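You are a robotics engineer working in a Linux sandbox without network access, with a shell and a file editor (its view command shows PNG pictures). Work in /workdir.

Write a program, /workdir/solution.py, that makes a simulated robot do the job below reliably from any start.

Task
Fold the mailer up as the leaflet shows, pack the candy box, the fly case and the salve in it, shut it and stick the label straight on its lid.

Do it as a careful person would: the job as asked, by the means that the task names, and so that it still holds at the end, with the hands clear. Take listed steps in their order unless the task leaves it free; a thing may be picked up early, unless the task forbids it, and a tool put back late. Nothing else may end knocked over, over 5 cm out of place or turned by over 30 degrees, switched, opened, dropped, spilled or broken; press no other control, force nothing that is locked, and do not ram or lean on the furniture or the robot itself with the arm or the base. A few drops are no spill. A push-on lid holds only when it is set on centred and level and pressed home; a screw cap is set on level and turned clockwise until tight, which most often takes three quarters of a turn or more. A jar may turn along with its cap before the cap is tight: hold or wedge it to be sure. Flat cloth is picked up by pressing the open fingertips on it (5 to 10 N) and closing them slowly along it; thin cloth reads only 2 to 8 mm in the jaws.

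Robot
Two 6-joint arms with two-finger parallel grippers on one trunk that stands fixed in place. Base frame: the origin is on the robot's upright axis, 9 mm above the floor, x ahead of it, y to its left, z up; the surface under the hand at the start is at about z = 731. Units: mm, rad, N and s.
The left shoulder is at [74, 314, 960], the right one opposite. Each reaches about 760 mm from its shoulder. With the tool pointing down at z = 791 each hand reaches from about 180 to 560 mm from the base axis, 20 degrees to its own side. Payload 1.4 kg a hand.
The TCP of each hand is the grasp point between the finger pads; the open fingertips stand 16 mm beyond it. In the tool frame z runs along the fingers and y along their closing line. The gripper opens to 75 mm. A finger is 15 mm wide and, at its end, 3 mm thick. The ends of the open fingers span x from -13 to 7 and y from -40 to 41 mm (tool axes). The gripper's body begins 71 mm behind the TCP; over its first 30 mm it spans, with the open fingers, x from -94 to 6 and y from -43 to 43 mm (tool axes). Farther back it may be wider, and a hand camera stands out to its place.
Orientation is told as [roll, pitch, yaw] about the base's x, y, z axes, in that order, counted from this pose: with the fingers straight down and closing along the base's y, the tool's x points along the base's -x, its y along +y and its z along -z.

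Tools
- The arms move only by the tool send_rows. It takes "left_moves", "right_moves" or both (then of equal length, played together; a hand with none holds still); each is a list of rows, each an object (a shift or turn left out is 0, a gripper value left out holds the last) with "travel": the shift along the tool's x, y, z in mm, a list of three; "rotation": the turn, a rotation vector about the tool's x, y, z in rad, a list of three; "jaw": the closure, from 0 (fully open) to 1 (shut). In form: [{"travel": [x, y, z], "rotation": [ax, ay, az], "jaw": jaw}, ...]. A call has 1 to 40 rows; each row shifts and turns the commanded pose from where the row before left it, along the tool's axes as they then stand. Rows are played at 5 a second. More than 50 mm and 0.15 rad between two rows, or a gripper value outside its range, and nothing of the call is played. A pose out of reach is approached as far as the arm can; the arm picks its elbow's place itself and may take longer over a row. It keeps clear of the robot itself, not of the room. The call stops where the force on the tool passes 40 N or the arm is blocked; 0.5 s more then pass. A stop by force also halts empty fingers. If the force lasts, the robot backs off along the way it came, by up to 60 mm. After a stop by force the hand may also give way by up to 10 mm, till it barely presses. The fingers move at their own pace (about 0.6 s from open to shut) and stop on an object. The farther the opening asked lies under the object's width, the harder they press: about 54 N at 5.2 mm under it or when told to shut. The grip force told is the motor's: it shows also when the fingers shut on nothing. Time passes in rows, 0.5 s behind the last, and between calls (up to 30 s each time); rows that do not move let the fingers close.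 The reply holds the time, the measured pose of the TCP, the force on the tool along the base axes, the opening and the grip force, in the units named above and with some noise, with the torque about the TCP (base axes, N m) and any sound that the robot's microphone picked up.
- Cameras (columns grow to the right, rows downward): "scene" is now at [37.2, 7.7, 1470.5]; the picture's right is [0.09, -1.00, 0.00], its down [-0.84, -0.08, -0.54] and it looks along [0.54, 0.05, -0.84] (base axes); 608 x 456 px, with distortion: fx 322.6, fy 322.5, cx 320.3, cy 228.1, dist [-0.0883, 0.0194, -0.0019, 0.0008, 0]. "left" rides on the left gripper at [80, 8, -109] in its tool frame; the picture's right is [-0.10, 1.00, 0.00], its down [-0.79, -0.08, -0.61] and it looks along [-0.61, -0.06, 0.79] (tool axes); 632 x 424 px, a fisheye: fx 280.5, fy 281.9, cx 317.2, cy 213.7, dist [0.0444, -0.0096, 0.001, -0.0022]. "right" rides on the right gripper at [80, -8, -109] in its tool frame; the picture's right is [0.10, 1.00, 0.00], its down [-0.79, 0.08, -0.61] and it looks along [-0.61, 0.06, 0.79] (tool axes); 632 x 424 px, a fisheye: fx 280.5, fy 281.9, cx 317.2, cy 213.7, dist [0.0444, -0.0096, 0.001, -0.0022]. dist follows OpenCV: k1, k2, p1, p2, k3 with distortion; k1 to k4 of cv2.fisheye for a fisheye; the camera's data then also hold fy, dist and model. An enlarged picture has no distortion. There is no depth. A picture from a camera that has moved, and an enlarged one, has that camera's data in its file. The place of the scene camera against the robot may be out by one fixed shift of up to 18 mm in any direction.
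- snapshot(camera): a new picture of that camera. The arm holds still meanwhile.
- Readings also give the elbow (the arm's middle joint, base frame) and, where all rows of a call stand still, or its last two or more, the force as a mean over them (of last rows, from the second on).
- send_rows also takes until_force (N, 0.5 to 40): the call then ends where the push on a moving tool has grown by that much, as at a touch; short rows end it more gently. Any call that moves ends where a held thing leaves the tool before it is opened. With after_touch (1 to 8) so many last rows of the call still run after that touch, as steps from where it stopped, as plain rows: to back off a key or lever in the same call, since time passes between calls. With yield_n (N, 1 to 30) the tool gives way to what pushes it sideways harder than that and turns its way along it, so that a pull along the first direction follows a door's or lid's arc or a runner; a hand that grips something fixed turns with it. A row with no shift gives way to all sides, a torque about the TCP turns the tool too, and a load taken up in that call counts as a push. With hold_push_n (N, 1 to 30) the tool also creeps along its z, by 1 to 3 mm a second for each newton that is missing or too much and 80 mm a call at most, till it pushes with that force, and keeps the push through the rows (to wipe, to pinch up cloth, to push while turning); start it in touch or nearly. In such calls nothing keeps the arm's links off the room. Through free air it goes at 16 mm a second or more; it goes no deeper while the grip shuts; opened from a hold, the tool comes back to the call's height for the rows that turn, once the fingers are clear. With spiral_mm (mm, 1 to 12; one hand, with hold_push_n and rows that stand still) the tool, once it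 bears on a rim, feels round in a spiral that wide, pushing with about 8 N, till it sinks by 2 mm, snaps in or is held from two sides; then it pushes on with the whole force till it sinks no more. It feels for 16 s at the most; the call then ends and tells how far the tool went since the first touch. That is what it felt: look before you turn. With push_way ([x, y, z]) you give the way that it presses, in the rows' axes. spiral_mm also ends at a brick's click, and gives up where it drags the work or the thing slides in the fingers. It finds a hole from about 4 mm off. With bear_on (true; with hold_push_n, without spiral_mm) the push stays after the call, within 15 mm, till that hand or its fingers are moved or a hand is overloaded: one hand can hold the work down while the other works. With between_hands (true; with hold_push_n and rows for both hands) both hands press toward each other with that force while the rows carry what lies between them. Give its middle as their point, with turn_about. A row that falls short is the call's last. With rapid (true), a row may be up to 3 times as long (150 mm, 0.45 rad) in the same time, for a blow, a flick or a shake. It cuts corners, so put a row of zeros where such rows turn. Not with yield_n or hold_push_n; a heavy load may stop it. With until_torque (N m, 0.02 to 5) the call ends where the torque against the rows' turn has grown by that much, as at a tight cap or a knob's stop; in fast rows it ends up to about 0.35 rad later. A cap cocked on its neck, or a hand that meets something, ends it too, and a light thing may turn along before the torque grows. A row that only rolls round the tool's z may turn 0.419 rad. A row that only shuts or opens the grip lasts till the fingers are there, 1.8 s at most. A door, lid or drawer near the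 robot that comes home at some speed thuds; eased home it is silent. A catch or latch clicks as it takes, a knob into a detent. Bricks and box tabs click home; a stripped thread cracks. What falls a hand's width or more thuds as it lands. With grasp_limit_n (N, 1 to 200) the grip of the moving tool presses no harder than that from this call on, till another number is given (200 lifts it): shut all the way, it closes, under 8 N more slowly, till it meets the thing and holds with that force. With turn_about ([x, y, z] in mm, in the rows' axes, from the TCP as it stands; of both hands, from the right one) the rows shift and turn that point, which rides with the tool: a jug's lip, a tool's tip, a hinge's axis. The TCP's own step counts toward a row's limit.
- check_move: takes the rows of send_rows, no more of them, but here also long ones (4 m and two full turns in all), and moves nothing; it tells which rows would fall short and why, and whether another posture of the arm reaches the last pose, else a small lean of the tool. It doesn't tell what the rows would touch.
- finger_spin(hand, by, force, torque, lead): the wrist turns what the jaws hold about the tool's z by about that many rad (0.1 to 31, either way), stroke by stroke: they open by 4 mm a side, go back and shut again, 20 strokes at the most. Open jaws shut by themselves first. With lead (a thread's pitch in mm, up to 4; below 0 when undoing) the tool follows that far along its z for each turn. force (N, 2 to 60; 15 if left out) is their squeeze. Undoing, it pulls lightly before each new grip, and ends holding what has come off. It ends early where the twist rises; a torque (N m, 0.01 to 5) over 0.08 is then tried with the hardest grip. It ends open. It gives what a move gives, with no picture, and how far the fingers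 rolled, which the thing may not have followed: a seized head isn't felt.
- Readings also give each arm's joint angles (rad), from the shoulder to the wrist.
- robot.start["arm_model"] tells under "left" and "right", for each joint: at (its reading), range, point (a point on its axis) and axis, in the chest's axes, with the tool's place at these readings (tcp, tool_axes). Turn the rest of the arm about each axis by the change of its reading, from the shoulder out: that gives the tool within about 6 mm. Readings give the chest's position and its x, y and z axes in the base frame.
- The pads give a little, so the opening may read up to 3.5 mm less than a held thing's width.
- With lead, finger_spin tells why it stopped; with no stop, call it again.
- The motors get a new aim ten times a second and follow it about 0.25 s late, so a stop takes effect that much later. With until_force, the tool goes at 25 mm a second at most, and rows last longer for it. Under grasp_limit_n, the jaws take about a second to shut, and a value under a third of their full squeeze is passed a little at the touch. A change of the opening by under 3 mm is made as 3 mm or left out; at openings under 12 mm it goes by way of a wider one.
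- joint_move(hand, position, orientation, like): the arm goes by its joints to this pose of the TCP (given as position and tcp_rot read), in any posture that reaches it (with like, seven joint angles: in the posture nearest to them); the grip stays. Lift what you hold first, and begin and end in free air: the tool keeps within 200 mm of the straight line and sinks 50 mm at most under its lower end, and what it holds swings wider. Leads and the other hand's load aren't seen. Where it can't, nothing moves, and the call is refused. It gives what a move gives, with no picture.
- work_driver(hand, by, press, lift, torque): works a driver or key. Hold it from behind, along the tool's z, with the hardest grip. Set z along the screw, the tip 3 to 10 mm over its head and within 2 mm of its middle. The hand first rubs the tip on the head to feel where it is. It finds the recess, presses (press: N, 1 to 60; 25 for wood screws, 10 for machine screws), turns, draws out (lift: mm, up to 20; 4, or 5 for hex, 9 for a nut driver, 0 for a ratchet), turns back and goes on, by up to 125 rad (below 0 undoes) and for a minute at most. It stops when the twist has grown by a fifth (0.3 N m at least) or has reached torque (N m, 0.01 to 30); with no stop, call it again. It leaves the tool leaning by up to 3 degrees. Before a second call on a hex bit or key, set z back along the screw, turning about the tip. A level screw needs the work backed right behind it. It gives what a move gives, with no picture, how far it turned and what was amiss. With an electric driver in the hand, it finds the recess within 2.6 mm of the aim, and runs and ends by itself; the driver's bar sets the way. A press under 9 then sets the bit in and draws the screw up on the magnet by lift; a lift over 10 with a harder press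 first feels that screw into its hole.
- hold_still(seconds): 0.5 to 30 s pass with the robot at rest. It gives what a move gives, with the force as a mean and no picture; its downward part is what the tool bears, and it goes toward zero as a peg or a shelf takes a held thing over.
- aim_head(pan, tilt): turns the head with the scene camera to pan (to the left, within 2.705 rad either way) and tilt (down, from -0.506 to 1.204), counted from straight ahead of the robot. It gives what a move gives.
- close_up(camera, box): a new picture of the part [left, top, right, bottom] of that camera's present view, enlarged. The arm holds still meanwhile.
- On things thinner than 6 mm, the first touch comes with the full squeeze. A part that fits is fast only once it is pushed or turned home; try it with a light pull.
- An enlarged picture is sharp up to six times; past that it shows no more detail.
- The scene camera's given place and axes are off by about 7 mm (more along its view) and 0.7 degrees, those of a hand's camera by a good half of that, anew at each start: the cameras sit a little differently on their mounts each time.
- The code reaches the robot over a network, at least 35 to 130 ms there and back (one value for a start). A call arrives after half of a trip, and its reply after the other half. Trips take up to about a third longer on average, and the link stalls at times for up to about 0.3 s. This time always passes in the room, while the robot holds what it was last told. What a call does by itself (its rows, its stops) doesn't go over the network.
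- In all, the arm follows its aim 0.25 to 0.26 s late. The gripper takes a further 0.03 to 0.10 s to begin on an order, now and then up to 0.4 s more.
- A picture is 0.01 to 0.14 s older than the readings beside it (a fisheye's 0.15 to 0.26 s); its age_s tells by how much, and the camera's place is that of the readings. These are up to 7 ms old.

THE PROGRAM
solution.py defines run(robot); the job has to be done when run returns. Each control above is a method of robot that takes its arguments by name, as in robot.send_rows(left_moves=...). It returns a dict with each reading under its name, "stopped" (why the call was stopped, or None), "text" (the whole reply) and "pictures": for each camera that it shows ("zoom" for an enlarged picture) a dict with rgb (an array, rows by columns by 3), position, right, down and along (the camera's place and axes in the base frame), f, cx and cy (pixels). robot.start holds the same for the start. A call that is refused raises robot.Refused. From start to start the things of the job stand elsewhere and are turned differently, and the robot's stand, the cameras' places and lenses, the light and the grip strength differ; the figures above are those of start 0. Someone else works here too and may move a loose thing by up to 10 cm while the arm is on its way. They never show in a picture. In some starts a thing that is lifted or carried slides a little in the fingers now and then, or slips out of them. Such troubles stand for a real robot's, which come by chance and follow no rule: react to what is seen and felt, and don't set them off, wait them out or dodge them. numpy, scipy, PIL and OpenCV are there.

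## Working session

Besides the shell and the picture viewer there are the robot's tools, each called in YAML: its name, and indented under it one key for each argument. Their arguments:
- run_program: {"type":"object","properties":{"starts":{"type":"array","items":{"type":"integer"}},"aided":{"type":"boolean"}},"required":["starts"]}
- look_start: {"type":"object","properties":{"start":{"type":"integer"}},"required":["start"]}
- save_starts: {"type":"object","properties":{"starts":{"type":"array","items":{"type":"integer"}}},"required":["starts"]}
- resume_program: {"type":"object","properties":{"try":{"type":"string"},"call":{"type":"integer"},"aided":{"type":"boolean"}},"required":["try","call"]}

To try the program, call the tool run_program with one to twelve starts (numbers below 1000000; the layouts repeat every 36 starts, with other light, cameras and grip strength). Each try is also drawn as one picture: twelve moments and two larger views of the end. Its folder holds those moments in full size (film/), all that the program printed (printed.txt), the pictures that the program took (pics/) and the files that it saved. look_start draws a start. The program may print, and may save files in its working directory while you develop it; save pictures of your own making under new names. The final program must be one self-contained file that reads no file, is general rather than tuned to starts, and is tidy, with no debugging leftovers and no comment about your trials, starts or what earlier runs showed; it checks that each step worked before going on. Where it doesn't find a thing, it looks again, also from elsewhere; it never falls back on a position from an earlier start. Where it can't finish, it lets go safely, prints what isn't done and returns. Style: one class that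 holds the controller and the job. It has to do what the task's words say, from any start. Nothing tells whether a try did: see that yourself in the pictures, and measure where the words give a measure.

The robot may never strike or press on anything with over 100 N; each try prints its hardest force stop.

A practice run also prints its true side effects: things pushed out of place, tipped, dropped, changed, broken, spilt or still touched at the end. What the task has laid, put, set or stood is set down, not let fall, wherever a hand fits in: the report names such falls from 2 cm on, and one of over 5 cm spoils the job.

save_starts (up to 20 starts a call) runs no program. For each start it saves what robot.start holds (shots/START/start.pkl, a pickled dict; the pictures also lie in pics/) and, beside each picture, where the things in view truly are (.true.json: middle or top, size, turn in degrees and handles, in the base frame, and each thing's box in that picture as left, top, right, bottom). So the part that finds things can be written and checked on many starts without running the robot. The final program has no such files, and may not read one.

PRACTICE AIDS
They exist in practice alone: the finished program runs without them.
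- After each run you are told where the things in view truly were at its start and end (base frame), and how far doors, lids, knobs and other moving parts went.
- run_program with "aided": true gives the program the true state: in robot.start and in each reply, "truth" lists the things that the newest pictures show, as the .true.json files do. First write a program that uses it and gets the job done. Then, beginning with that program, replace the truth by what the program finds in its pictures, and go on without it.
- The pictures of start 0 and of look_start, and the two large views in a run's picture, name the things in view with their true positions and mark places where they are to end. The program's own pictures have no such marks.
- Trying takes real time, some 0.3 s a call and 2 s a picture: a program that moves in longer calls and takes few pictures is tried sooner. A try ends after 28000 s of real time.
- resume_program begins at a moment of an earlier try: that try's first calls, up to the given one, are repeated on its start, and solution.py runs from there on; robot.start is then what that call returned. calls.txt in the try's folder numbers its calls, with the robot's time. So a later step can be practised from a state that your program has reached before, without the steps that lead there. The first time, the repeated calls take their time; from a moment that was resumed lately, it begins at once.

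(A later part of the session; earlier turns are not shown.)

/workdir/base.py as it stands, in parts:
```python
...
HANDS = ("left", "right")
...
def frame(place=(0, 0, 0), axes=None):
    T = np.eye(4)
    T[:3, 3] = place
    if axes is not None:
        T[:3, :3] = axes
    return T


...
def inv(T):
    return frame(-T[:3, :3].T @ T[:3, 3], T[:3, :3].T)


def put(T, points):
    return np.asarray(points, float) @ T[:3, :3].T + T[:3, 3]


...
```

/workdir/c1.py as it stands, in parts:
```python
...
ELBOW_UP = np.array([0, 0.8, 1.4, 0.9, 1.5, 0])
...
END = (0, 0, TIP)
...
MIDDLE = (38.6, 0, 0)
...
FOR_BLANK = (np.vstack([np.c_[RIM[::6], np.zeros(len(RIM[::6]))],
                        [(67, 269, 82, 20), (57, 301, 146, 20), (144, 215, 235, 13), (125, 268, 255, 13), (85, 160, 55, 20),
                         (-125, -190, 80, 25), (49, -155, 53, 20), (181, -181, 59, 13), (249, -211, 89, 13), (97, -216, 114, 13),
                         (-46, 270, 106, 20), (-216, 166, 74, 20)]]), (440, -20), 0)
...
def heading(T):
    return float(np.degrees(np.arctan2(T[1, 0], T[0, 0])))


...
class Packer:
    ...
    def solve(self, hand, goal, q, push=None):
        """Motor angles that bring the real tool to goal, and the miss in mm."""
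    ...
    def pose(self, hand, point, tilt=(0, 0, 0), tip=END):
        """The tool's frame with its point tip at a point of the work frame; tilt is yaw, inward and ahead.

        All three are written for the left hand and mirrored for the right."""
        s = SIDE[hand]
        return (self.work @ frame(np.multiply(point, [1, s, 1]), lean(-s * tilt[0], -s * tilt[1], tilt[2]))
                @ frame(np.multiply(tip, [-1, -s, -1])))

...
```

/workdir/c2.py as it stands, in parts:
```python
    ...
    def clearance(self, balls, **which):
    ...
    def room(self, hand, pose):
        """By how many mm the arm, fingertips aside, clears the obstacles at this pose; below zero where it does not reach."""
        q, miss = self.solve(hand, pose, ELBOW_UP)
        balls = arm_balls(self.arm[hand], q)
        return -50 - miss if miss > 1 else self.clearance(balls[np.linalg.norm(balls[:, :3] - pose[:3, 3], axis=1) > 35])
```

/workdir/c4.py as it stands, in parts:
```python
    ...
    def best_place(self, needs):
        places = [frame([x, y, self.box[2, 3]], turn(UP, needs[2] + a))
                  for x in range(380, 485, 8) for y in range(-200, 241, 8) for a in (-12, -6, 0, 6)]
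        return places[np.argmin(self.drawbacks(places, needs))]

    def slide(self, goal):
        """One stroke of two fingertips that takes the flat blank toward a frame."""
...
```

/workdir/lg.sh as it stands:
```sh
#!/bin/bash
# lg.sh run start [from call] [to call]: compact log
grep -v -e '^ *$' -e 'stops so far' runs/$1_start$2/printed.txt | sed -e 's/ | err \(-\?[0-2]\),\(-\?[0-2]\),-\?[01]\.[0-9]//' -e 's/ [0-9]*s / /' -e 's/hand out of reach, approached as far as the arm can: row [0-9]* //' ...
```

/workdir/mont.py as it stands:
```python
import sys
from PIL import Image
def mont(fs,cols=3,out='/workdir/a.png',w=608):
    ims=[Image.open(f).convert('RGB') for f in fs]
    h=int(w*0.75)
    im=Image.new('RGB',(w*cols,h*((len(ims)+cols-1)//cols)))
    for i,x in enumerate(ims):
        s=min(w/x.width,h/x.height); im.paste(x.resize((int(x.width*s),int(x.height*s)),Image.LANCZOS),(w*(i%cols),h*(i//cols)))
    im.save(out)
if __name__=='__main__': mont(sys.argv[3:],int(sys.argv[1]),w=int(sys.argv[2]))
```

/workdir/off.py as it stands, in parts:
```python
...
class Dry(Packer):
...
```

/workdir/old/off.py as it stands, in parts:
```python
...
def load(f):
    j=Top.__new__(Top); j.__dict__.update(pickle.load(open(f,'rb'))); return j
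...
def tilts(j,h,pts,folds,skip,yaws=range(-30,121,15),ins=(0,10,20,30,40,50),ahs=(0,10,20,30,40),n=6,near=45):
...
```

```bash
cd /workdir && cat base.py; awk '$1>=129 && $1<=190' runs/094_start58/trace.txt | cut -c1-200 | head -50
```

```text
import re
from contextlib import suppress
from functools import partial
from itertools import product

import numpy as np
import cv2
from scipy.optimize import least_squares
from scipy.spatial import cKDTree
from scipy.spatial.transform import Rotation as Rot

DOWN = np.diag([-1.0, 1.0, -1.0])
HANDS = ("left", "right")
TIP = 16.0


def unit(v):
    v = np.asarray(v, float)
    return v / np.linalg.norm(v, axis=-1, keepdims=True)


def turn(axis, degrees):
    return cv2.Rodrigues(unit(axis) * np.radians(degrees))[0]


def frame(place=(0, 0, 0), axes=None):
    T = np.eye(4)
    T[:3, 3] = place
    if axes is not None:
        T[:3, :3] = axes
    return T


def small(x):
    """The frame for a shift and a rotation vector."""
    return frame(x[:3], cv2.Rodrigues(np.array(x[3:6], float))[0])


def rotvec(R):
    return Rot.from_matrix(R[:3, :3]).as_rotvec()


def inv(T):
    return frame(-T[:3, :3].T @ T[:3, 3], T[:3, :3].T)


def put(T, points):
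    return np.asarray(points, float) @ T[:3, :3].T + T[:3, 3]


def about(point, axis, degrees):
    R = turn(axis, degrees)
    return frame(np.asarray(point, float) - R @ point, R)


def between(A, B, t):
    R = cv2.Rodrigues(rotvec(A[:3, :3].T @ B[:3, :3]) * t)[0]
    return frame(A[:3, 3] + t * (B[:3, 3] - A[:3, 3]), A[:3, :3] @ R)


def camera_frame(pic):
    return frame(pic["position"], Rot.from_matrix(np.array([pic["right"], pic["down"], pic["along"]]).T).as_matrix())


def project(pic, points):
    """Pixels of points that are given in the camera's frame."""
    x, y, z = np.moveaxis(np.asarray(points, float), -1, 0)
    k = pic.get("dist")
    if pic.get("model") == "fisheye":
        r = np.maximum(np.hypot(x, y), 1e-9)
        a = np.minimum(np.arctan2(r, z), 1.5)
        s = a * (1 + k[0] * a**2 + k[1] * a**4 + k[2] * a**6 + k[3] * a**8) / r
        u, v = x * s, y * s
    else:
        u, v = x / np.maximum(z, 1.0), y / np.maximum(z, 1.0)
        if k is not None:
            q = u * u + v * v
            s = 1 + k[0] * q + k[1] * q * q + k[4] * q**3
            u, v = (u * s + 2 * k[2] * u * v + k[3] * (q + 2 * u * u),
                    v * s + k[2] * (q + 2 * v * v) + 2 * k[3] * u * v)
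    return np.stack([pic["cx"] + pic["f"] * u, pic["cy"] + pic.get("fy", pic["f"]) * v], -1)


def rays(pic, pixels):
    """Unit rays in the camera's frame through pixels."""
    p = np.asarray(pixels, float).reshape(-1, 1, 2)
    K = np.array([[pic["f"], 0, pic["cx"]], [0, pic.get("fy", pic["f"]), pic["cy"]], [0, 0, 1]])
    k = np.array(pic.get("dist", np.zeros(5)), float)
    undo = cv2.fisheye.undistortPoints if pic.get("model") == "fisheye" else cv2.undistortPoints
    return unit(np.c_[undo(p, K, k)[:, 0], np.ones(len(p))])


def sample(image, pixels):
    p = np.asarray(pixels, np.float32)
    out = cv2.remap(image, p.reshape(-1, p.shape[-2], 2), None, cv2.INTER_LINEAR)
    return out.reshape(p.shape[:-1] + image.shape[2:])


JOINTS = [0, 1, 3, 4, 5, 6]
STRAIGHTEST_ELBOW = 0.5


def arm_model(start, hand):
    m = start["arm_model"][hand]
    chest = np.array(start["chest position"])
    limits = np.array(m["range"])[JOINTS]
    limits[2, 0] = STRAIGHTEST_ELBOW
    return dict(error=np.zeros((5, 6)), at=np.array(m["at"])[JOINTS], range=limits,
                point=np.array(m["point"])[JOINTS] + chest, axis=unit(np.array(m["axis"])[JOINTS]),
                tool=frame(m["tcp"] + chest, Rot.from_matrix(np.array(m["tool_axes"]).T).as_matrix()))


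def forward(arm, q):
    """The tool's frame, its Jacobian and the joints' places."""
    T = np.eye(4)
    axes, points = [], []
    for p, a, angle in zip(arm["point"], arm["axis"], q - arm["at"]):
        axes.append(T[:3, :3] @ a)
        points.append(put(T, p))
        R = cv2.Rodrigues(a * angle)[0]
        T = T @ frame(p - R @ p, R)
    T = T @ arm["tool"]
    axes, points = np.array(axes), np.array(points)
    return T, np.vstack([np.cross(axes, T[:3, 3] - points).T, axes.T]), points


def weight_torques(T, J, points):
    """About what the arm's own weight puts on each joint, in N m."""
    masses = [(1, 1.5, points[1:3].mean(0)), (2, 1.0, points[2:4].mean(0)), (3, 0.45, points[4]),
              (4, 0.4, points[5]), (5, 0.7, put(T, [-40, 0, -90]))]
    torques = np.zeros(6)
    for last, mass, centre in masses:
        lever = centre - points
        torques[:last + 1] += 0.0098 * mass * (J[4] * lever[:, 0] - J[3] * lever[:, 1])[:last + 1]
    return torques


FLEX = np.array([1.5, 1.0, 1.5, 5, 5, 5]) / 1000
PLAY = 0.003


def true_tool(arm, q, push=None, error=None):
    """Where the tool really is at the motor angles q: base, joint zeros, sag and play corrected."""
    e = arm["error"] if error is None else error
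    T, J, points = forward(arm, q)
    g = weight_torques(T, J, points)
    q = q + e[1] + e[2] * g + e[3] * np.tanh(g / 0.1)
    if push is not None:
        load = -J[:3].T @ push / 1000
        q = q + FLEX * load + PLAY * (np.tanh((g + load) / 0.1) - np.tanh(g / 0.1))
    return small(e[0]) @ forward(arm, q)[0]


def inverse(arm, goal, q):
    """Joint angles near q for a tool frame, and by how much they miss it. Short of reach, the tool leans."""
    weight = np.array([1, 1, 1, 30, 30, 30.0])
    low, high = arm["range"].T
    for _ in range(40):
        T, J, _ = forward(arm, q)
        miss = weight * np.r_[goal[:3, 3] - T[:3, 3], cv2.Rodrigues(goal[:3, :3] @ T[:3, :3].T)[0].ravel()]
        J = J * weight[:, None]
        for _ in range(2):
            step = np.linalg.solve(J.T @ J + 2 * np.eye(6), J.T @ miss)
            J = J * np.where(step > 0, q < high, q > low)
        q = np.clip(q + step * min(1, 0.4 / (np.abs(step).max() + 1e-9)), low, high)
        if np.abs(step).max() < 0.001:
            break
    return q, float(np.linalg.norm(miss))


def string(a, b, radius, count):
    return np.c_[np.linspace(a, b, count), np.full(count, radius)]


HAND_BALLS = np.vstack([string([-44, 0, -100], [-44, 0, -166], 33, 4), string([-10, 0, -118], [65, 0, -118], 8, 6),
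                        [[86, 0, -118, 20]], string([-3, 0, 8], [-8, 0, -60], 9, 6), string([-3, 0, 8], [-78, 0, -62], 9, 8)]
                       + [string([x, -33, -78], [x, 33, -78], 13, 4) for x in (-4, -30, -58, -84)])


def arm_balls(arm, q):
    """Balls (x, y, z, radius) that fill the hand, the wrist and the forearm."""
    T, J, points = forward(arm, q)
    hub = put(T, [-44, 0, -166])
    out = unit(points[4] - hub)
    balls = np.vstack([np.c_[put(T, HAND_BALLS[:, :3]), HAND_BALLS[:, 3]], string(points[2], points[3], 45, 7),
                       string(hub + 40 * out, hub + 72 * out, 36, 2), string(points[3], hub + 40 * out, 38, 3)])
    balls[:, :3] = put(true_tool(arm, q) @ inv(T), balls[:, :3])
    return balls


def ball_gap(a, b):
    return float((np.linalg.norm(a[:, None, :3] - b[None, :, :3], axis=2) - a[:, None, 3] - b[None, :, 3]).min())
130 rub:5 L 164,47,12 e 1,3,-0 F 1,-0,2 w0.0  R 29,160,11 e -2,0,-1 F -2,1,2 w0.0 | 
131 rub:6 L 158,45,4 e -5,1,5 F -4,1,6 w0.0  R 26,161,3 e -5,1,5 F -1,1,9 w0.0 | 
132 rub:9 L 165,56,7 e 7,0,9 F 6,-4,4 w0.0  R 33,159,3 e -8,1,4 F -6,2,7 w0.0 | y=50 yaw=241
133 rub:9 L 147,88,7 e 9,0,8 F 5,-4,3 w0.0  R 95,145,5 e 21,-2,6 F -1,0,1 w0.0 | x=383 y=54 yaw=253
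134 rub:9 L 116,114,7 e 7,-2,8 F 5,-3,5 w0.0  R 108,127,3 e 5,-1,5 F -4,2,3 w0.0 | x=365 y=59 yaw=262
135 rub:9 L 79,138,6 e 4,2,8 F 7,-2,5 w0.0  R 123,106,4 e -2,5,6 F -1,2,6 w0.0 | x=346 yaw=-88
136 rub:9 L 74,136,5 e -0,-1,7 F 3,-2,8 w0.0  R 121,105,3 e -4,4,5 F -6,3,6 w0.0 | 
137 rub:12 L 75,135,60 e 0,-2,1 F -1,0,-2 w0.0  R 127,103,57 e 2,2,-1 F -1,-0,-2 w0.0 | 
138 withdraw:4 L -118,386,251 e 0,-1,2 F 1,-2,-2 w0.0  R -120,413,250 e -2,0,1 F 0,-2,-2 w0.0 | 
140 rub:5 L 102,129,13 e -1,2,0 F -0,0,3 w0.0  R -105,124,18 e -1,-0,6 F 1,2,3 w0.0 | 
143 rub:6 L 99,131,4 e -5,4,6 F -3,2,9 w0.0  R -103,125,19 e 1,0,20 F 1,-0,2 w0.0 | 
144 rub:9 L 99,132,7 e 4,-2,8 F 5,-3,5 w0.0  R -86,141,20 e 6,8,21 F -0,-0,2 w0.0 | x=343 y=61
145 rub:9 L 72,149,6 e 8,-0,8 F 6,-2,4 w0.0  R -54,153,20 e 1,-0,22 F -2,2,1 w0.0 | x=327 y=65 yaw=-82
146 rub:9 L 34,154,5 e 4,-2,7 F 4,-0,5 w0.0  R -18,165,19 e -3,-1,21 F -3,0,1 w0.0 | x=307 y=62 yaw=-76
147 rub:9 L 9,151,7 e 15,-4,8 F 7,1,4 w0.0  R 26,167,23 e -0,-2,24 F -3,1,0 w0.0 | x=295 y=57 yaw=-72
148 rub:9 L 6,152,6 e 12,-3,7 F 7,1,5 w0.0  R 27,169,22 e 2,-0,24 F -3,1,0 w0.0 | 
149 rub:12 L -3,154,58 e 3,-1,-0 F 0,-1,-2 w0.0  R 34,163,91 e 8,-6,33 F -0,-0,-3 w0.0 | 
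150 withdraw:4 L -105,384,249 e 3,0,0 F 0,0,0 w0.0  R -109,413,270 e -2,-3,21 F -2,-2,-2 w0.0 | 
155 rub:5 L 45,154,12 e -1,2,-1 F 1,-1,3 w0.0  R -85,149,20 e -1,2,8 F 0,1,2 w0.0 | 
158 rub:6 L 41,155,4 e -5,4,6 F -4,3,14 w0.0  R -85,150,19 e -1,3,20 F 0,-0,2 w0.0 | 
159 rub:9 L 45,154,6 e 6,-1,8 F 4,-3,5 w0.0  R -55,154,26 e 12,2,27 F -2,2,2 w0.0 | 
160 rub:9 L 29,157,6 e 12,-4,7 F 3,-1,5 w0.0  R -19,163,19 e -4,0,21 F -3,1,1 w0.0 | y=59
161 rub:9 L 8,157,7 e 15,-2,8 F 6,0,5 w0.0  R 39,165,24 e 1,1,25 F -3,1,0 w0.0 | 
162 rub:9 L -20,142,6 e 10,-5,8 F 6,2,6 w0.0  R 88,155,24 e -1,-1,25 F -4,1,1 w0.0 | 
163 rub:9 L -23,141,5 e 7,-6,7 F 5,2,5 w0.0  R 89,155,25 e 0,-2,27 F -4,1,2 w0.0 | 
164 rub:12 L -28,147,59 e 2,-0,0 F -1,0,-2 w0.0  R 94,152,91 e 5,-4,33 F -1,1,-3 w0.0 | 
165 withdraw:4 L -87,383,250 e 1,-1,1 F -1,-2,-2 w0.0  R -90,414,272 e -2,-2,23 F -3,-2,-3 w0.0 | 
170 rub:5 L 43,153,9 e -2,-0,-3 F -1,0,3 w0.0  R -82,149,10 e 1,2,-2 F -0,-0,3 w0.0 | 
172 rub:6 L 42,154,4 e -4,0,6 F -3,3,14 w0.0  R -84,153,3 e -2,6,5 F -0,1,7 w0.0 | 
173 rub:9 L 46,155,6 e 8,-2,8 F 4,-1,8 w0.0  R -58,158,6 e 8,5,8 F -2,2,2 w0.0 | x=297
174 rub:9 L 30,158,6 e 15,-4,8 F 6,-1,4 w0.0  R -15,168,3 e -2,5,4 F -4,2,2 w0.0 | yaw=-70
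175 rub:9 L 6,154,6 e 14,-4,8 F 6,0,6 w0.0  R 39,165,6 e -0,1,7 F -3,0,2 w0.0 | 
176 rub:9 L -24,140,6 e 7,-5,7 F 4,2,7 w0.0  R 89,161,5 e -1,4,6 F -4,2,1 w0.0 | 
177 rub:9 L -26,139,6 e 6,-6,7 F 6,3,6 w0.0  R 91,156,7 e 0,-1,8 F -3,1,1 w0.0 | 
178 rub:12 L -29,145,58 e 2,0,-0 F 0,-0,-3 w0.0  R 95,155,72 e 5,-2,13 F -0,-0,-2 w0.0 | 
179 withdraw:4 L -86,383,247 e 2,0,-2 F -2,-1,-2 w0.0  R -89,416,256 e -0,-1,7 F -2,-1,-2 w0.0 | 
184 rub:5 L 41,156,9 e -2,0,-3 F 1,1,2 w0.0  R -79,148,11 e -0,0,-2 F -1,0,2 w0.0 | 
185 rub:6 L 38,156,4 e -5,1,6 F -4,2,13 w0.0  R -82,150,2 e -4,3,4 F -7,2,19 w0.0 | 
187 let_go:2 L 34,153,6 e -6,-4,1 F -3,-1,5 w24.9  R -72,152,7 e 6,-1,3 F -0,-0,5 w24.9 | y=61
189 let_go:2 L 31,148,12 e -0,0,0 F -1,-0,0 w75.0  R -58,142,21 e -0,-0,-0 F -1,0,0 w75.0 | y=67 yaw=-74
190 let_go:3 L 32,147,28 e 2,-1,1 F 0,-1,-2 w75.0  R -60,144,35 e -1,2,-1 F 0,-1,-3 w75.0 | 
```

```bash
cd /workdir && cat > /tmp/s58.py <<'E'
exec(open('off.py').read())
for n in ('093','117','129','139','154','183'):
    f=glob.glob('runs/094_start58/%s_*.state'%n)[0]; d=pickle.load(open(f,'rb'))
    j=Dry(); j.__dict__.update({k:v for k,v in d.items() if k in('arm','box','leaflet','table','feeder','q','goal')})
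    if n=='093':
        goal=j.best_place(FOR_BLANK); print('goal',goal[:3,3],heading(goal))
        start=np.array([419-12-35,77-1-16,j.box[2,3]])
        spots = start + np.mgrid[-120:121:10, -120:121:10, :1].reshape(3, -1).T
        gaps = j.clearance(np.c_[spots, np.full(len(spots), 230)][:, None], robot=False)
        lacks = [15 - gaps, 150 - put(inv(j.table), spots)[:, 0], 350 - spots[:, 0], 0.1 * np.linalg.norm(spots - start, axis=1)]
        k=np.linalg.norm(np.maximum(lacks, 0), axis=0).argmin(); spot=spots[k]; print('spot',spot,[l[k] for l in lacks], 'feeder', j.feeder[:3,3], heading(j.feeder),'leaf',j.leaflet[:3,3],heading(j.leaflet))
    stop=frame(spot,(j.box if n=='093' else goal)[:3,:3])@inv(frame(MIDDLE))
    def rub(tracks,tilts):
        for h in HANDS:
            ps=[j.pose(h,p,tilts[h]) for p in tracks[h][::2]]
            print(n,h,tilts[h],[put(p,END)[:2].round() for p in ps],[round(j.room(h,p)) for p in ps],j.solve(h,ps[0],ELBOW_UP)[0],j.solve(h,ps[-1],ELBOW_UP)[0])
    j.rub=rub; j.slide(stop)
E
python3 /tmp/s58.py
```

```text
goal [420.   32.  733.4] 6.000000000000001
spot [352.   10.  733.4] [np.float64(-2.1107667931555625), np.float64(-13.907916798652593), np.float64(-2.0), np.float64(5.385164807134505)] feeder [ 272.1 -316.   806.9] 10.823010444641113 leaf [519.3 191.9 733.4] -1.0
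093 left (50, 25, 12) [array([428., 181.]), array([422., 172.]), array([414., 159.])] [28, 34, 43] [ 0.2  0.6  2.   0.2  1.2 -0.5] [ 0.2  0.6  2.   0.2  1.2 -0.5]
093 right (50, 25, 12) [array([ 291., -115.]), array([ 286., -124.]), array([ 278., -137.])] [21, 16, 13] [ 0.6  0.3  2.6 -0.2  1.3 -0.2] [ 0.5  0.3  2.6 -0.2  1.3 -0.2]
117 left (50, 25, 12) [array([424., 170.]), array([371., 178.]), array([290., 160.])] [33, 84, 29] [ 0.2  0.6  2.   0.2  1.2 -0.5] [ 0.4  0.3  2.6 -0.1  1.2 -0.4]
117 right (10, 10, 0) [array([ 287., -126.]), array([ 333., -146.]), array([ 403., -146.])] [23, 35, 53] [0.5 0.5 2.2 0.3 1.4 0.3] [0.3 0.8 1.7 0.6 1.4 0.2]
129 left (50, 25, 12) [array([521.,  57.]), array([496., 101.]), array([433., 150.])] [60, 25, 27] [ 0.4  1.   1.3  0.5  1.2 -0.3] [ 0.3  0.7  1.9  0.2  1.2 -0.5]
129 right (10, 22, 8) [array([ 389., -147.]), array([ 433., -134.]), array([484., -88.])] [19, 38, 76] [0.2 0.6 2.1 0.2 1.2 0.1] [0.3 0.9 1.5 0.4 1.2 0.2]
139 left (50, 25, 12) [array([451., 143.]), array([412., 165.]), array([342., 171.])] [15, 45, 79] [ 0.3  0.7  1.8  0.3  1.2 -0.5] [ 0.3  0.4  2.4 -0.   1.2 -0.5]
139 right (90, 15, 20) [array([ 244., -109.]), array([ 292., -138.]), array([ 374., -153.])] [0, 4, 3] [ 1.   0.3  2.7 -0.3  1.7 -0.5] [ 0.5  0.4  2.4 -0.2  1.5 -1. ]
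154 left (50, 25, 12) [array([375., 167.]), array([345., 177.]), array([299., 163.])] [81, 81, 37] [ 0.3  0.5  2.2  0.1  1.2 -0.5] [ 0.3  0.3  2.6 -0.1  1.2 -0.4]
154 right (90, 15, 20) [array([ 244., -132.]), array([ 313., -147.]), array([ 417., -141.])] [0, 3, 3] [ 1.   0.2  2.8 -0.3  1.7 -0.6] [ 0.5  0.5  2.2 -0.1  1.5 -1. ]
183 left (50, 25, 12) [array([372., 172.]), array([341., 180.]), array([294., 161.])] [83, 79, 32] [ 0.2  0.5  2.3  0.1  1.2 -0.5] [ 0.4  0.3  2.6 -0.1  1.2 -0.4]
183 right (90, 15, 20) [array([ 251., -130.]), array([ 319., -145.]), array([ 422., -139.])] [6, 3, 4] [ 0.9  0.2  2.7 -0.3  1.7 -0.6] [ 0.5  0.5  2.2 -0.1  1.5 -1. ]
```

```bash
cd /workdir && for s in 60 64 92 84; do echo == $s; ./lg.sh 094 $s 70 330 | awk '/raise_inner/{exit}1' | grep -v -e cal -e recentre | cut -c1-140; done; for s in 38 47 62; do echo == $s; ./lg.sh 094 $s | grep -B1 -A2 'STOP.*force'; done
```

```text
== 60
[71 look] at 466,-143,-148
  # drag fly case [566.4 161.9] [-20  40] (0, 0, 20)
[95 drag_f] at 481,-142,-148
[107 slide] at 480,-107,-147
[117 slide] at 465,-84,-112
[128 slide] at 491,-96,-89
[138 slide] at 428,-91,-51
[148 slide] at 424,-102,-24
[158 slide] at 407,-115,-9
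[168 slide] at 408,-123,-1
[178 slide] at 438,-38,0
[188 slide] at 442,-20,0
== 64
[71 look] at 505,39,117
[103 look] at 505,39,117
[122 slide] at 607,5,120
[132 slide] at 608,4,119
[142 slide] at 607,0,84
[152 slide] at 576,3,48
[162 slide] at 578,24,19
[172 slide] at 566,28,9
[182 slide] at 560,29,7
[192 slide] at 484,42,9
[202 slide] at 477,43,10
[212 slide] at 476,43,10
[222 slide] at 476,43,11
[232 slide] at 476,43,11
[242 slide] at 475,43,11
== 92
[71 look] at 445,119,-99
  # drag candy box [381.6 321.1] [-40 160] (0, 0, 20)
[91 drag_c] at 445,124,-99
  ! 103 left (row 1: the arm would meet the robot's body; short by 5.0 mm and 0.0 rad)
  ! 104 left (row 1: the arm would meet the robot's body; short by 13.0 mm and 0.017 rad)
[110 slide] at 408,112,-101
  ! 116 left (row 1: the arm would meet the robot's body; short by 17.0 mm and 0.035 rad)
  ! 117 left (row 1: the arm would meet the robot's body; short by 8.0 mm and 0.035 rad)
[122 slide] at 401,113,-100
  ! 128 left (row 1: the arm would meet the robot's body; short by 6.0 mm and 0.017 rad)
  ! 129 left (row 1: the arm would meet the robot's body; short by 23.0 mm and 0.087 rad)
[134 slide] at 401,112,-101
  ! 140 left (row 1: the arm would meet the robot's body; short by 15.0 mm and 0.035 rad)
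  ! 141 left (row 1: the arm would meet the robot's body; short by 12.0 mm and 0.035 rad)
[146 slide] at 400,112,-101
  ! 152 left (row 1: the arm would meet the robot's body; short by 10.0 mm and 0.017 rad)
  ! 153 left (row 1: the arm would meet the robot's body; short by 16.0 mm and 0.052 rad)
[158 slide] at 398,112,-100
[168 slide] at 367,116,-60
[178 slide] at 353,93,-21
[188 slide] at 346,75,1
[198 slide] at 348,73,4
[208 slide] at 410,57,6
== 84
[71 look] at 354,-147,123
[90 slide] at 384,-119,123
[100 slide] at 355,-126,87
[110 slide] at 338,-109,48
[120 slide] at 317,-86,12
[130 slide] at 325,-75,-4
[140 slide] at 410,-61,-10
[150 slide] at 425,-58,-8
== 38
[436 shift] Lt=88~90 Li=92~90 at 410,84,7
  STOP 444 ['raise_inner:1125', 'go:851', 'move:736', 'play:1856'] stopped in row 9 (left hand): the force on the tool passed its limit at 40 N (the readings are from aft
[450 raise_inner_r] at 414,108,7
[463 raise_inner_r] Ri~76 at 415,109,7
== 47
[273 nudge_walls_l] F~86 B~90 at 480,-62,-5
  STOP 290 ['pull_side:1268', 'go:851', 'move:736', 'play:1856'] stopped in row 1 (right hand): the force on the tool passed its limit at 40 N (the readings are from afte
[296 pull_side_l] Lo~47 Li~36 at 480,-70,-4
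[314 roll_side_l] Lt~47 Li~50 at 480,-70,-4
== 62
[747 fold_tuck] lid~13 tuck=59~56 Lt=78~89 Li=101~89 at 420,73,2
  STOP 755 ['steer_tuck:1609', 'go:851', 'move:736', 'play:1856'] stopped in row 6 (right hand): the force on the tool passed its limit at 40 N (the readings are from aft
[761 shut_lid] lid~23 Lt=78~89 Li=101~89 at 396,66,-7
[768 shift] Lbe~90 Lt=78~89 Li=101~89 Rt=89~90 Rw=95~95 at 425,35,-16
```

```bash
cd /workdir && awk '$1>=183 && $1<=222' runs/094_start64/trace.txt | cut -c1-200; echo; awk '$1>=92 && $1<=134' runs/094_start92/trace.txt | cut -c1-200
```

```text
183 rub:5 L -6,116,14 e -2,-2,1 F 3,-0,1 w0.0  R 24,138,7 e -3,1,-6 F -5,0,0 w0.0 | 
184 rub:6 L -7,118,6 e -3,1,8 F 1,1,7 w0.0  R 15,138,-7 e -12,1,-5 F -7,2,5 w0.0 | 
185 rub:9 L -18,119,6 e -5,0,7 F 2,-0,3 w0.0  R 21,138,5 e 5,2,6 F 10,-0,3 w0.0 | x=551 y=27
186 rub:9 L -32,122,8 e 11,0,10 F 7,-0,4 w0.0  R -16,134,3 e -3,2,4 F 4,1,4 w0.0 | x=530 y=30 yaw=4
187 rub:9 L -68,125,7 e 4,0,8 F 5,-0,4 w0.0  R -40,130,4 e 4,1,6 F 8,0,4 w0.0 | x=504 y=34
188 rub:9 L -96,129,8 e 6,0,9 F 7,-0,6 w0.0  R -74,125,4 e 0,-2,6 F 6,-1,3 w0.0 | x=485 y=39 yaw=9
189 rub:9 L -99,129,6 e 3,1,8 F 5,1,5 w0.0  R -74,125,4 e 0,-2,6 F 6,-0,5 w0.0 | 
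190 rub:12 L -102,129,58 e -1,1,-1 F -2,1,-3 w0.0  R -72,125,60 e 3,-1,2 F -0,-0,-3 w0.0 | 
191 withdraw:4 L -309,359,256 e -1,-2,3 F -1,-1,-3 w0.0  R -305,440,256 e 3,1,3 F 0,-1,-1 w0.0 | 
193 rub:5 L -49,122,14 e -3,-1,1 F 1,0,2 w0.0  R -9,132,9 e -2,1,-3 F -4,3,-0 w0.0 | 
194 rub:6 L -52,125,5 e -6,2,7 F -3,2,10 w0.0  R -16,136,-0 e -8,5,1 F -10,5,7 w0.0 | 
195 rub:9 L -47,124,7 e 0,1,9 F 6,2,7 w0.0  R -12,132,2 e -2,2,4 F 8,-2,4 w0.0 | 
196 rub:9 L -48,123,8 e 5,1,9 F 6,1,7 w0.0  R -13,133,4 e 6,1,5 F 11,-2,3 w0.0 | 
197 rub:9 L -56,123,7 e 2,2,9 F 6,2,6 w0.0  R -25,133,2 e 3,1,4 F 7,-1,3 w0.0 | x=480
198 rub:9 L -60,123,7 e 4,2,9 F 6,2,6 w0.0  R -34,135,4 e 3,1,5 F 11,-2,5 w0.0 | x=477
199 rub:9 L -62,123,7 e 1,2,8 F 5,2,6 w0.0  R -55,137,2 e -18,4,3 F 5,-1,3 w0.0 | yaw=11
200 rub:12 L -62,121,60 e 1,0,2 F 1,-1,-2 w0.0  R -36,131,61 e 1,-3,3 F -7,2,-2 w0.0 | 
201 withdraw:4 L -271,352,257 e -1,-2,3 F 2,-1,-1 w0.0  R -270,449,257 e 0,3,3 F -0,-1,-3 w0.0 | 
203 rub:5 L -56,121,14 e -2,-1,2 F -1,-0,2 w0.0  R -8,132,10 e -2,2,-2 F 0,1,0 w0.0 | 
204 rub:6 L -57,122,6 e -4,0,8 F 1,2,9 w0.0  R -15,131,-1 e -8,1,1 F -7,3,5 w0.0 | 
205 rub:9 L -61,122,5 e -7,0,7 F -1,3,10 w0.0  R -6,132,3 e 3,2,5 F 11,-2,4 w0.0 | 
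206 rub:9 L -55,121,7 e 1,-0,9 F 4,2,8 w0.0  R -19,135,1 e -2,3,3 F -0,1,3 w0.0 | 
207 rub:9 L -56,122,7 e 2,1,9 F 3,3,7 w0.0  R -18,134,3 e 8,1,5 F 10,-1,4 w0.0 | 
208 rub:9 L -56,121,7 e 4,1,8 F 4,3,6 w0.0  R -31,135,3 e 2,1,5 F 8,-2,4 w0.0 | 
209 rub:9 L -56,122,7 e 3,1,8 F 4,2,6 w0.0  R -35,136,2 e -2,1,4 F 6,-2,3 w0.0 | 
210 rub:12 L -60,120,60 e 0,-0,1 F -2,0,-2 w0.0  R -30,133,58 e 3,-1,-0 F -2,1,-3 w0.0 | 
211 withdraw:4 L -266,351,255 e 0,-2,2 F 1,-1,-2 w0.0  R -262,448,258 e 4,1,4 F 1,0,-2 w0.0 | 
213 rub:5 L -55,120,14 e -2,-2,1 F -1,0,2 w0.0  R -10,130,9 e -4,0,-4 F -7,4,2 w0.0 | 
214 rub:6 L -59,121,6 e -5,-0,7 F -2,2,9 w0.0  R -13,135,-0 e -6,5,1 F -6,5,6 w0.0 | 
215 rub:9 L -60,122,5 e -6,1,7 F 2,3,7 w0.0  R -19,134,-0 e -10,4,1 F -2,1,0 w0.0 | 
216 rub:9 L -55,121,7 e 1,0,9 F 5,2,6 w0.0  R -13,133,2 e 5,1,4 F 7,-1,4 w0.0 | 
217 rub:9 L -55,121,7 e 3,0,9 F 4,2,8 w0.0  R -17,132,3 e 8,-1,4 F 7,-2,3 w0.0 | 
218 rub:9 L -58,121,6 e 1,1,8 F 2,2,7 w0.0  R -23,133,4 e 9,-1,5 F 10,-3,4 w0.0 | 
219 rub:9 L -55,122,7 e 4,1,9 F 5,4,8 w0.0  R -44,139,1 e -11,4,3 F -1,3,5 w0.0 | 
220 rub:12 L -60,118,60 e -0,-3,1 F -1,1,-2 w0.0  R -31,132,59 e 2,-2,0 F -4,1,-2 w0.0 | 
221 withdraw:4 L -268,353,258 e -1,-0,5 F 1,-1,-2 w0.0  R -264,447,257 e 2,-0,3 F 0,-0,-4 w0.0 | 

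98 rub:5 L -67,138,12 e -3,1,-1 F 1,0,2 w0.0  R 115,135,15 e -0,-0,2 F 0,0,1 w0.0 | 
99 rub:6 L -71,138,5 e -7,1,6 F -5,2,18 w0.0  R 113,137,7 e -2,1,8 F -2,2,8 w0.0 | 
100 rub:9 L -65,138,7 e 4,2,8 F 5,4,9 w0.0  R 116,137,9 e 7,0,10 F 9,-0,5 w0.0 | 
101 rub:9 L -69,136,8 e 18,3,9 F 5,4,9 w0.0  R 101,142,9 e 10,2,10 F 10,-1,5 w0.0 | x=437 y=118
102 rub:9 L -96,130,7 e 9,0,8 F 4,3,11 w0.0  R 74,146,8 e 1,4,9 F 9,-0,5 w0.0 | x=415 y=113
104 rub:9 L -103,129,6 e 20,2,8 F 4,4,12 w0.0  R 56,151,5 e 1,5,7 F 3,1,6 w0.0 | x=407 y=111 yaw=259
105 rub:9 L -105,130,6 e 18,3,7 F 3,4,12 w0.0  R 58,150,6 e 3,5,8 F 5,1,6 w0.0 | 
106 rub:12 L -101,129,63 e 22,2,4 F -0,1,-2 w0.0  R 57,146,58 e 2,1,-1 F 1,1,-1 w0.0 | 
107 withdraw:4 L -156,320,251 e 13,1,1 F -4,-2,-4 w0.0  R -170,482,250 e -1,1,1 F 1,0,-0 w0.0 | 
111 rub:5 L -78,136,12 e -1,1,-1 F 0,0,3 w0.0  R 88,144,13 e -2,-1,1 F -0,-0,2 w0.0 | 
112 rub:6 L -81,136,5 e -4,1,7 F -4,3,21 w0.0  R 86,143,6 e -3,-2,8 F 1,-1,7 w0.0 | 
113 rub:9 L -77,136,7 e 3,1,8 F 4,2,10 w0.0  R 85,145,5 e -2,1,7 F 0,3,7 w0.0 | 
114 rub:9 L -75,136,8 e 13,2,9 F 5,4,10 w0.0  R 92,144,8 e 8,1,9 F 9,1,5 w0.0 | 
115 rub:9 L -83,135,7 e 13,1,9 F 6,4,10 w0.0  R 85,142,7 e 6,1,9 F 7,3,6 w0.0 | x=402
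116 rub:9 L -86,135,7 e 18,2,9 F 4,5,13 w0.0  R 80,140,8 e 5,-0,9 F 10,2,6 w0.0 | 
117 rub:9 L -87,135,7 e 17,2,9 F 4,4,12 w0.0  R 77,139,7 e 2,-1,8 F 7,2,5 w0.0 | 
118 rub:12 L -83,132,66 e 21,-0,7 F 1,1,-3 w0.0  R 74,141,58 e 0,1,-1 F -1,1,-2 w0.0 | 
119 withdraw:4 L -144,323,250 e 6,-2,1 F -3,-3,-4 w0.0  R -152,476,249 e -2,1,-0 F -0,-1,-2 w0.0 | 
123 rub:5 L -84,135,11 e -2,1,-2 F -1,1,2 w0.0  R 90,143,12 e 2,-1,-0 F 1,-0,1 w0.0 | 
124 rub:6 L -88,135,5 e -6,1,6 F -4,4,20 w0.0  R 90,142,5 e 2,-2,7 F 2,-1,8 w0.0 | 
125 rub:9 L -81,134,7 e 2,-0,9 F 3,2,13 w0.0  R 93,143,7 e 6,-1,8 F 10,-0,6 w0.0 | 
126 rub:9 L -81,134,7 e 8,0,9 F 4,3,12 w0.0  R 92,143,6 e 8,1,8 F 10,-0,4 w0.0 | 
127 rub:9 L -86,135,6 e 9,2,8 F 3,6,14 w0.0  R 80,139,6 e -0,-2,8 F 10,-0,5 w0.0 | x=400
128 rub:9 L -85,134,7 e 16,2,8 F 6,4,11 w0.0  R 73,138,5 e -4,-2,6 F 6,1,4 w0.0 | 
129 rub:9 L -85,134,7 e 16,2,8 F 5,4,10 w0.0  R 72,138,4 e -6,-2,5 F 3,2,3 w0.0 | 
130 rub:12 L -76,133,68 e 24,0,9 F 1,0,-3 w0.0  R 75,140,58 e -3,-0,-0 F -0,-1,-2 w0.0 | 
131 withdraw:4 L -142,322,250 e 5,-3,1 F -2,-3,-3 w0.0  R -148,474,249 e -2,-1,-1 F -1,-0,-2 w0.0 | 
```

```bash
cd /workdir && rm -f a.png; python3 mont.py 2 600 runs/094_start64/v_212_slide.png runs/094_start92/v_134_slide.png
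```

```text
(no output)
```

View /workdir/a.png

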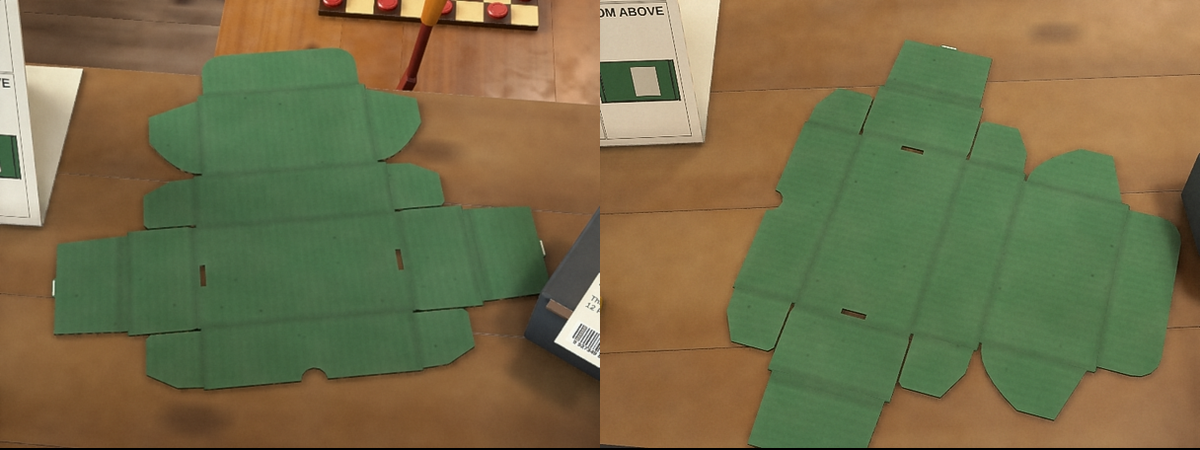

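```bash
cd /workdir && for d in runs/09[34]_start*; do echo -n "${d#runs/} "; grep -e 'label by' -e '# held' -e '# label \[' $d/printed.txt | tail -3 | tr -d '\n'; echo; done; cat things.py
```

```text
093_start23   # label by -1 0 0  # held (array([ -4.5, -14.5]), 0.0)  # label [ -4.5 -20.2  60. ] -0.2
093_start29   # label by 1 0 0  # held (array([-6.5, -2.9]), -1.5)  # label [  6.6 -21.9  60. ] 0.8
093_start35   # label by 1 0 0  # held (array([-8.2, -0.8]), 0.0)  # label [  5.6 -20.7  60. ] -0.1
093_start38 
093_start39   # label by 1 0 0  # held (array([-6.2,  0.2]), 0.0)  # label [  3.8 -21.2  60. ] -0.1
093_start40   # label by 1 0 0  # held (array([-6.8, -3.2]), -1.4)  # label [  6.9 -23.2  60. ] 0.8
093_start41   # label by 1 0 0  # held (array([-2.5,  1.2]), 0.0)  # label [  6.  -19.9  60. ] 0.3
093_start43   # label by 1 0 0  # held (array([-8. ,  1.5]), 0.0)  # label [  5.3 -22.8  60. ] -0.7
093_start44   # label by 1 0 0  # held (array([-3.5, -2.3]), -1.1)  # label [  6.1 -21.5  60. ] 0.5
093_start48   # label by -1 75 0  # held (array([ 8.3, -8. ]), -17.5)  # label [  0.7 -13.5  60. ] 2.7
093_start54   # label by -1 60 0  # held (array([-4.9, -4.1]), 5.0)  # label [  0.9 -17.6  60. ] 2.9
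093_start56   # label by -1 30 0  # held (array([-4.9, -1.2]), 2.8)  # label [  4.6 -21.6  60. ] -1.0
094_start36   # label by -1 15 0  # held (array([ 7.5, -3.4]), 1.5)  # label [ -6.6 -22.5  60. ] 1.3
094_start38   # label by -1 60 0  # held (array([1.3, 6.6]), 6.0)  # label [ -3.7 -22.6  60. ] -0.9
094_start42   # label by 1 0 0  # held (array([ 1.2, -2.2]), 0.0)  # label [ -2.4 -23.4  60. ] -0.6
094_start47   # label by -1 0 0  # held (array([ 2.3, -8.7]), -1.7)  # label [ -4.7 -23.2  60. ] -0.2
094_start49   # label by 1 0 0  # held (array([-1.2,  0.2]), 0.0)  # label [  1.5 -19.2  60. ] -0.7
094_start51   # label by 1 0 0  # held (array([-5.3, -1.1]), -0.7)  # label [  1.7 -23.   60. ] 0.4
094_start58 
094_start60   # label by -1 15 0  # held (array([4.1, 3.5]), 3.0)  # label [ -3.2 -22.   60. ] 0.7
094_start62   # label by -1 15 0  # held (array([4.5, 0.4]), 2.3)  # label [ -3.7 -23.5  60. ] 0.5
094_start64   # label by 1 0 0  # held (array([ 0.8, -2.2]), 0.0)  # label [ -0.5 -24.9  60. ] -0.1
094_start84   # label by -1 75 0  # held (array([-1.5, -0.5]), 0.0)  # label [  0.3 -25.2  60. ] 4.1
094_start92   # label by -1 45 0  # held (array([1.5, 6.5]), 3.5)  # label [  0.8 -21.6  60. ] 1.5
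# For each thing: the length and width of its patch, the height at which the patch's middle is seen,
# what sets its log colour apart, and the range in which the border to its surroundings may lie.
PATCHES = {
    "candy box": ((82, 52), 8, lambda r, g, b: r - np.maximum(g, b), (0.2, 1.1)),
    "fly case": ((96, 40), 8, lambda r, g, b: np.minimum(r, g) - b - np.maximum(r - g - 0.5, 0), (0.3, 1.4)),
    "salve": ((46, 44), 15, lambda r, g, b: b - np.maximum(r, g), (-0.2, 0.4)),
    "label": ((75, 60), 73.5, lambda r, g, b: np.minimum(r, b), (4.3, 5.5)),
}
# By how many mm a bright patch looks larger than it is, from close by.
BLOOM = 1.6


def top_view(pic, plane, halves, cell):
    """The picture laid on the plane z = 0 of a frame: log colours, and each cell's place in the world."""
    x, y = np.meshgrid(*[np.arange(-half, half + cell / 2, cell) for half in halves])
    places = put(plane, np.dstack([x, y, 0 * x]))
    return np.log(sample(pic["rgb"], project(pic, put(pic["T"], places))) + np.float32(8)), places


def disc(size):
    return cv2.getStructuringElement(cv2.MORPH_ELLIPSE, (1 + 2 * round(size / 2),) * 2)


def find_patch(pic, name, plane, halves, slack=14, by_size=False):
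    """The frame on the plane (x along the length) of the patch that has this thing's size at the most borders.

    With by_size, the patch's size tells its distance, and the frame may lie off the plane."""
    cell = max(max(halves) / 330, 0.5)
    size, _, tint, borders = PATCHES[name]
    view, places = top_view(pic, plane, halves, cell)
    view, hits = tint(*np.moveaxis(view, -1, 0)), []
    for border in np.linspace(*borders, 16):
        mask = cv2.morphologyEx((view > border).astype(np.uint8), cv2.MORPH_CLOSE, disc(3 / cell))
        for contour in cv2.findContours(mask, cv2.RETR_LIST, cv2.CHAIN_APPROX_SIMPLE)[0]:
            if cv2.contourArea(contour) * cell**2 < np.prod(size):
                cv2.drawContours(mask, [contour], 0, 1, -1)
        mask = cv2.morphologyEx(mask, cv2.MORPH_OPEN, disc(20 / cell))
        for contour in cv2.findContours(mask, cv2.RETR_LIST, cv2.CHAIN_APPROX_SIMPLE)[0]:
            centre, sides, angle = cv2.minAreaRect(places[contour[:, 0, 1], contour[:, 0, 0], :2].astype(np.float32))
            full = cv2.contourArea(contour) * cell**2 > 0.72 * np.prod(sides)
            if full and np.linalg.norm(np.sort(sides)[::-1] + cell - size) < slack:
                hits.append([*centre, (angle + 90 * (sides[0] > sides[1])) % 180 - 90, (sum(sides) + 2 * (cell - BLOOM)) / sum(size)])
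    groups = [[other for other in hits if np.linalg.norm(np.subtract(other, hit)[:2]) < 10] for hit in hits[::-1]]
    group = max(groups, key=len, default=[])
    if len(group) < 2:
        return None
    x, y, angle, scale = group[len(group) // 2]
    eye = inv(pic["T"])[:3, 3]
    return frame(eye + ([x, y, plane[2, 3]] - eye) / (scale if by_size else 1), turn([0, 0, 1], angle))


def find_table(pic, point):
    """A frame on the table's front edge (x into the table), which lies between the robot and a point on the table."""
    best = (-np.inf, None)
    for angle in range(-20, 21):
        plane = frame([290, point[1] + 60, point[2]], turn([0, 0, 1], angle))
        view, places = top_view(pic, plane, (160, 400), 4)
        # An edge close to the robot counts for less, as it may be that of the robot's own deck.
        weight = np.interp(places[:, 2:-2, 0], [195, 220], [0.45, 1])
        rise = (weight * np.clip(view[:, 4:, 0] - view[:, :-4, 0], -0.5, 0.5)).mean(0)
        if rise.max() > best[0]:
            best = (rise.max(), plane @ frame([4 * (rise.argmax() - 38), 0, 0]))
    return best[1]


def find_leaflet(pic, table):
    """A frame at the right front corner of the white leaflet, which stands at the table's back."""
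    wood = np.median(top_view(pic, table @ frame([150, 0, 0]), (140, 450), 8)[0], (0, 1))
    corner = np.full((56, 26), -1, np.float32)
    corner[6:, 6:] = 0.2
    corner[6:9, 6:] = corner[6:, 6:9] = 1
    best = (-np.inf, None)
    for angle in range(-18, 19, 3):
        plane = table @ frame([360, 220, 0], turn([0, 0, 1], angle))
        view, places = top_view(pic, plane, (200, 360), 4)
        r, g, b = np.moveaxis(view - wood, -1, 0)
        paper = np.clip((b - r) / 0.35, 0, 1) * np.clip((r + 0.3) / 0.25, 0, 1)
        _, score, _, (column, row) = cv2.minMaxLoc(cv2.matchTemplate(paper, corner, cv2.TM_CCORR))
        if score > best[0]:
            best = (score, frame(places[row + 6, column + 6], plane[:3, :3]))
    return best[1]
```

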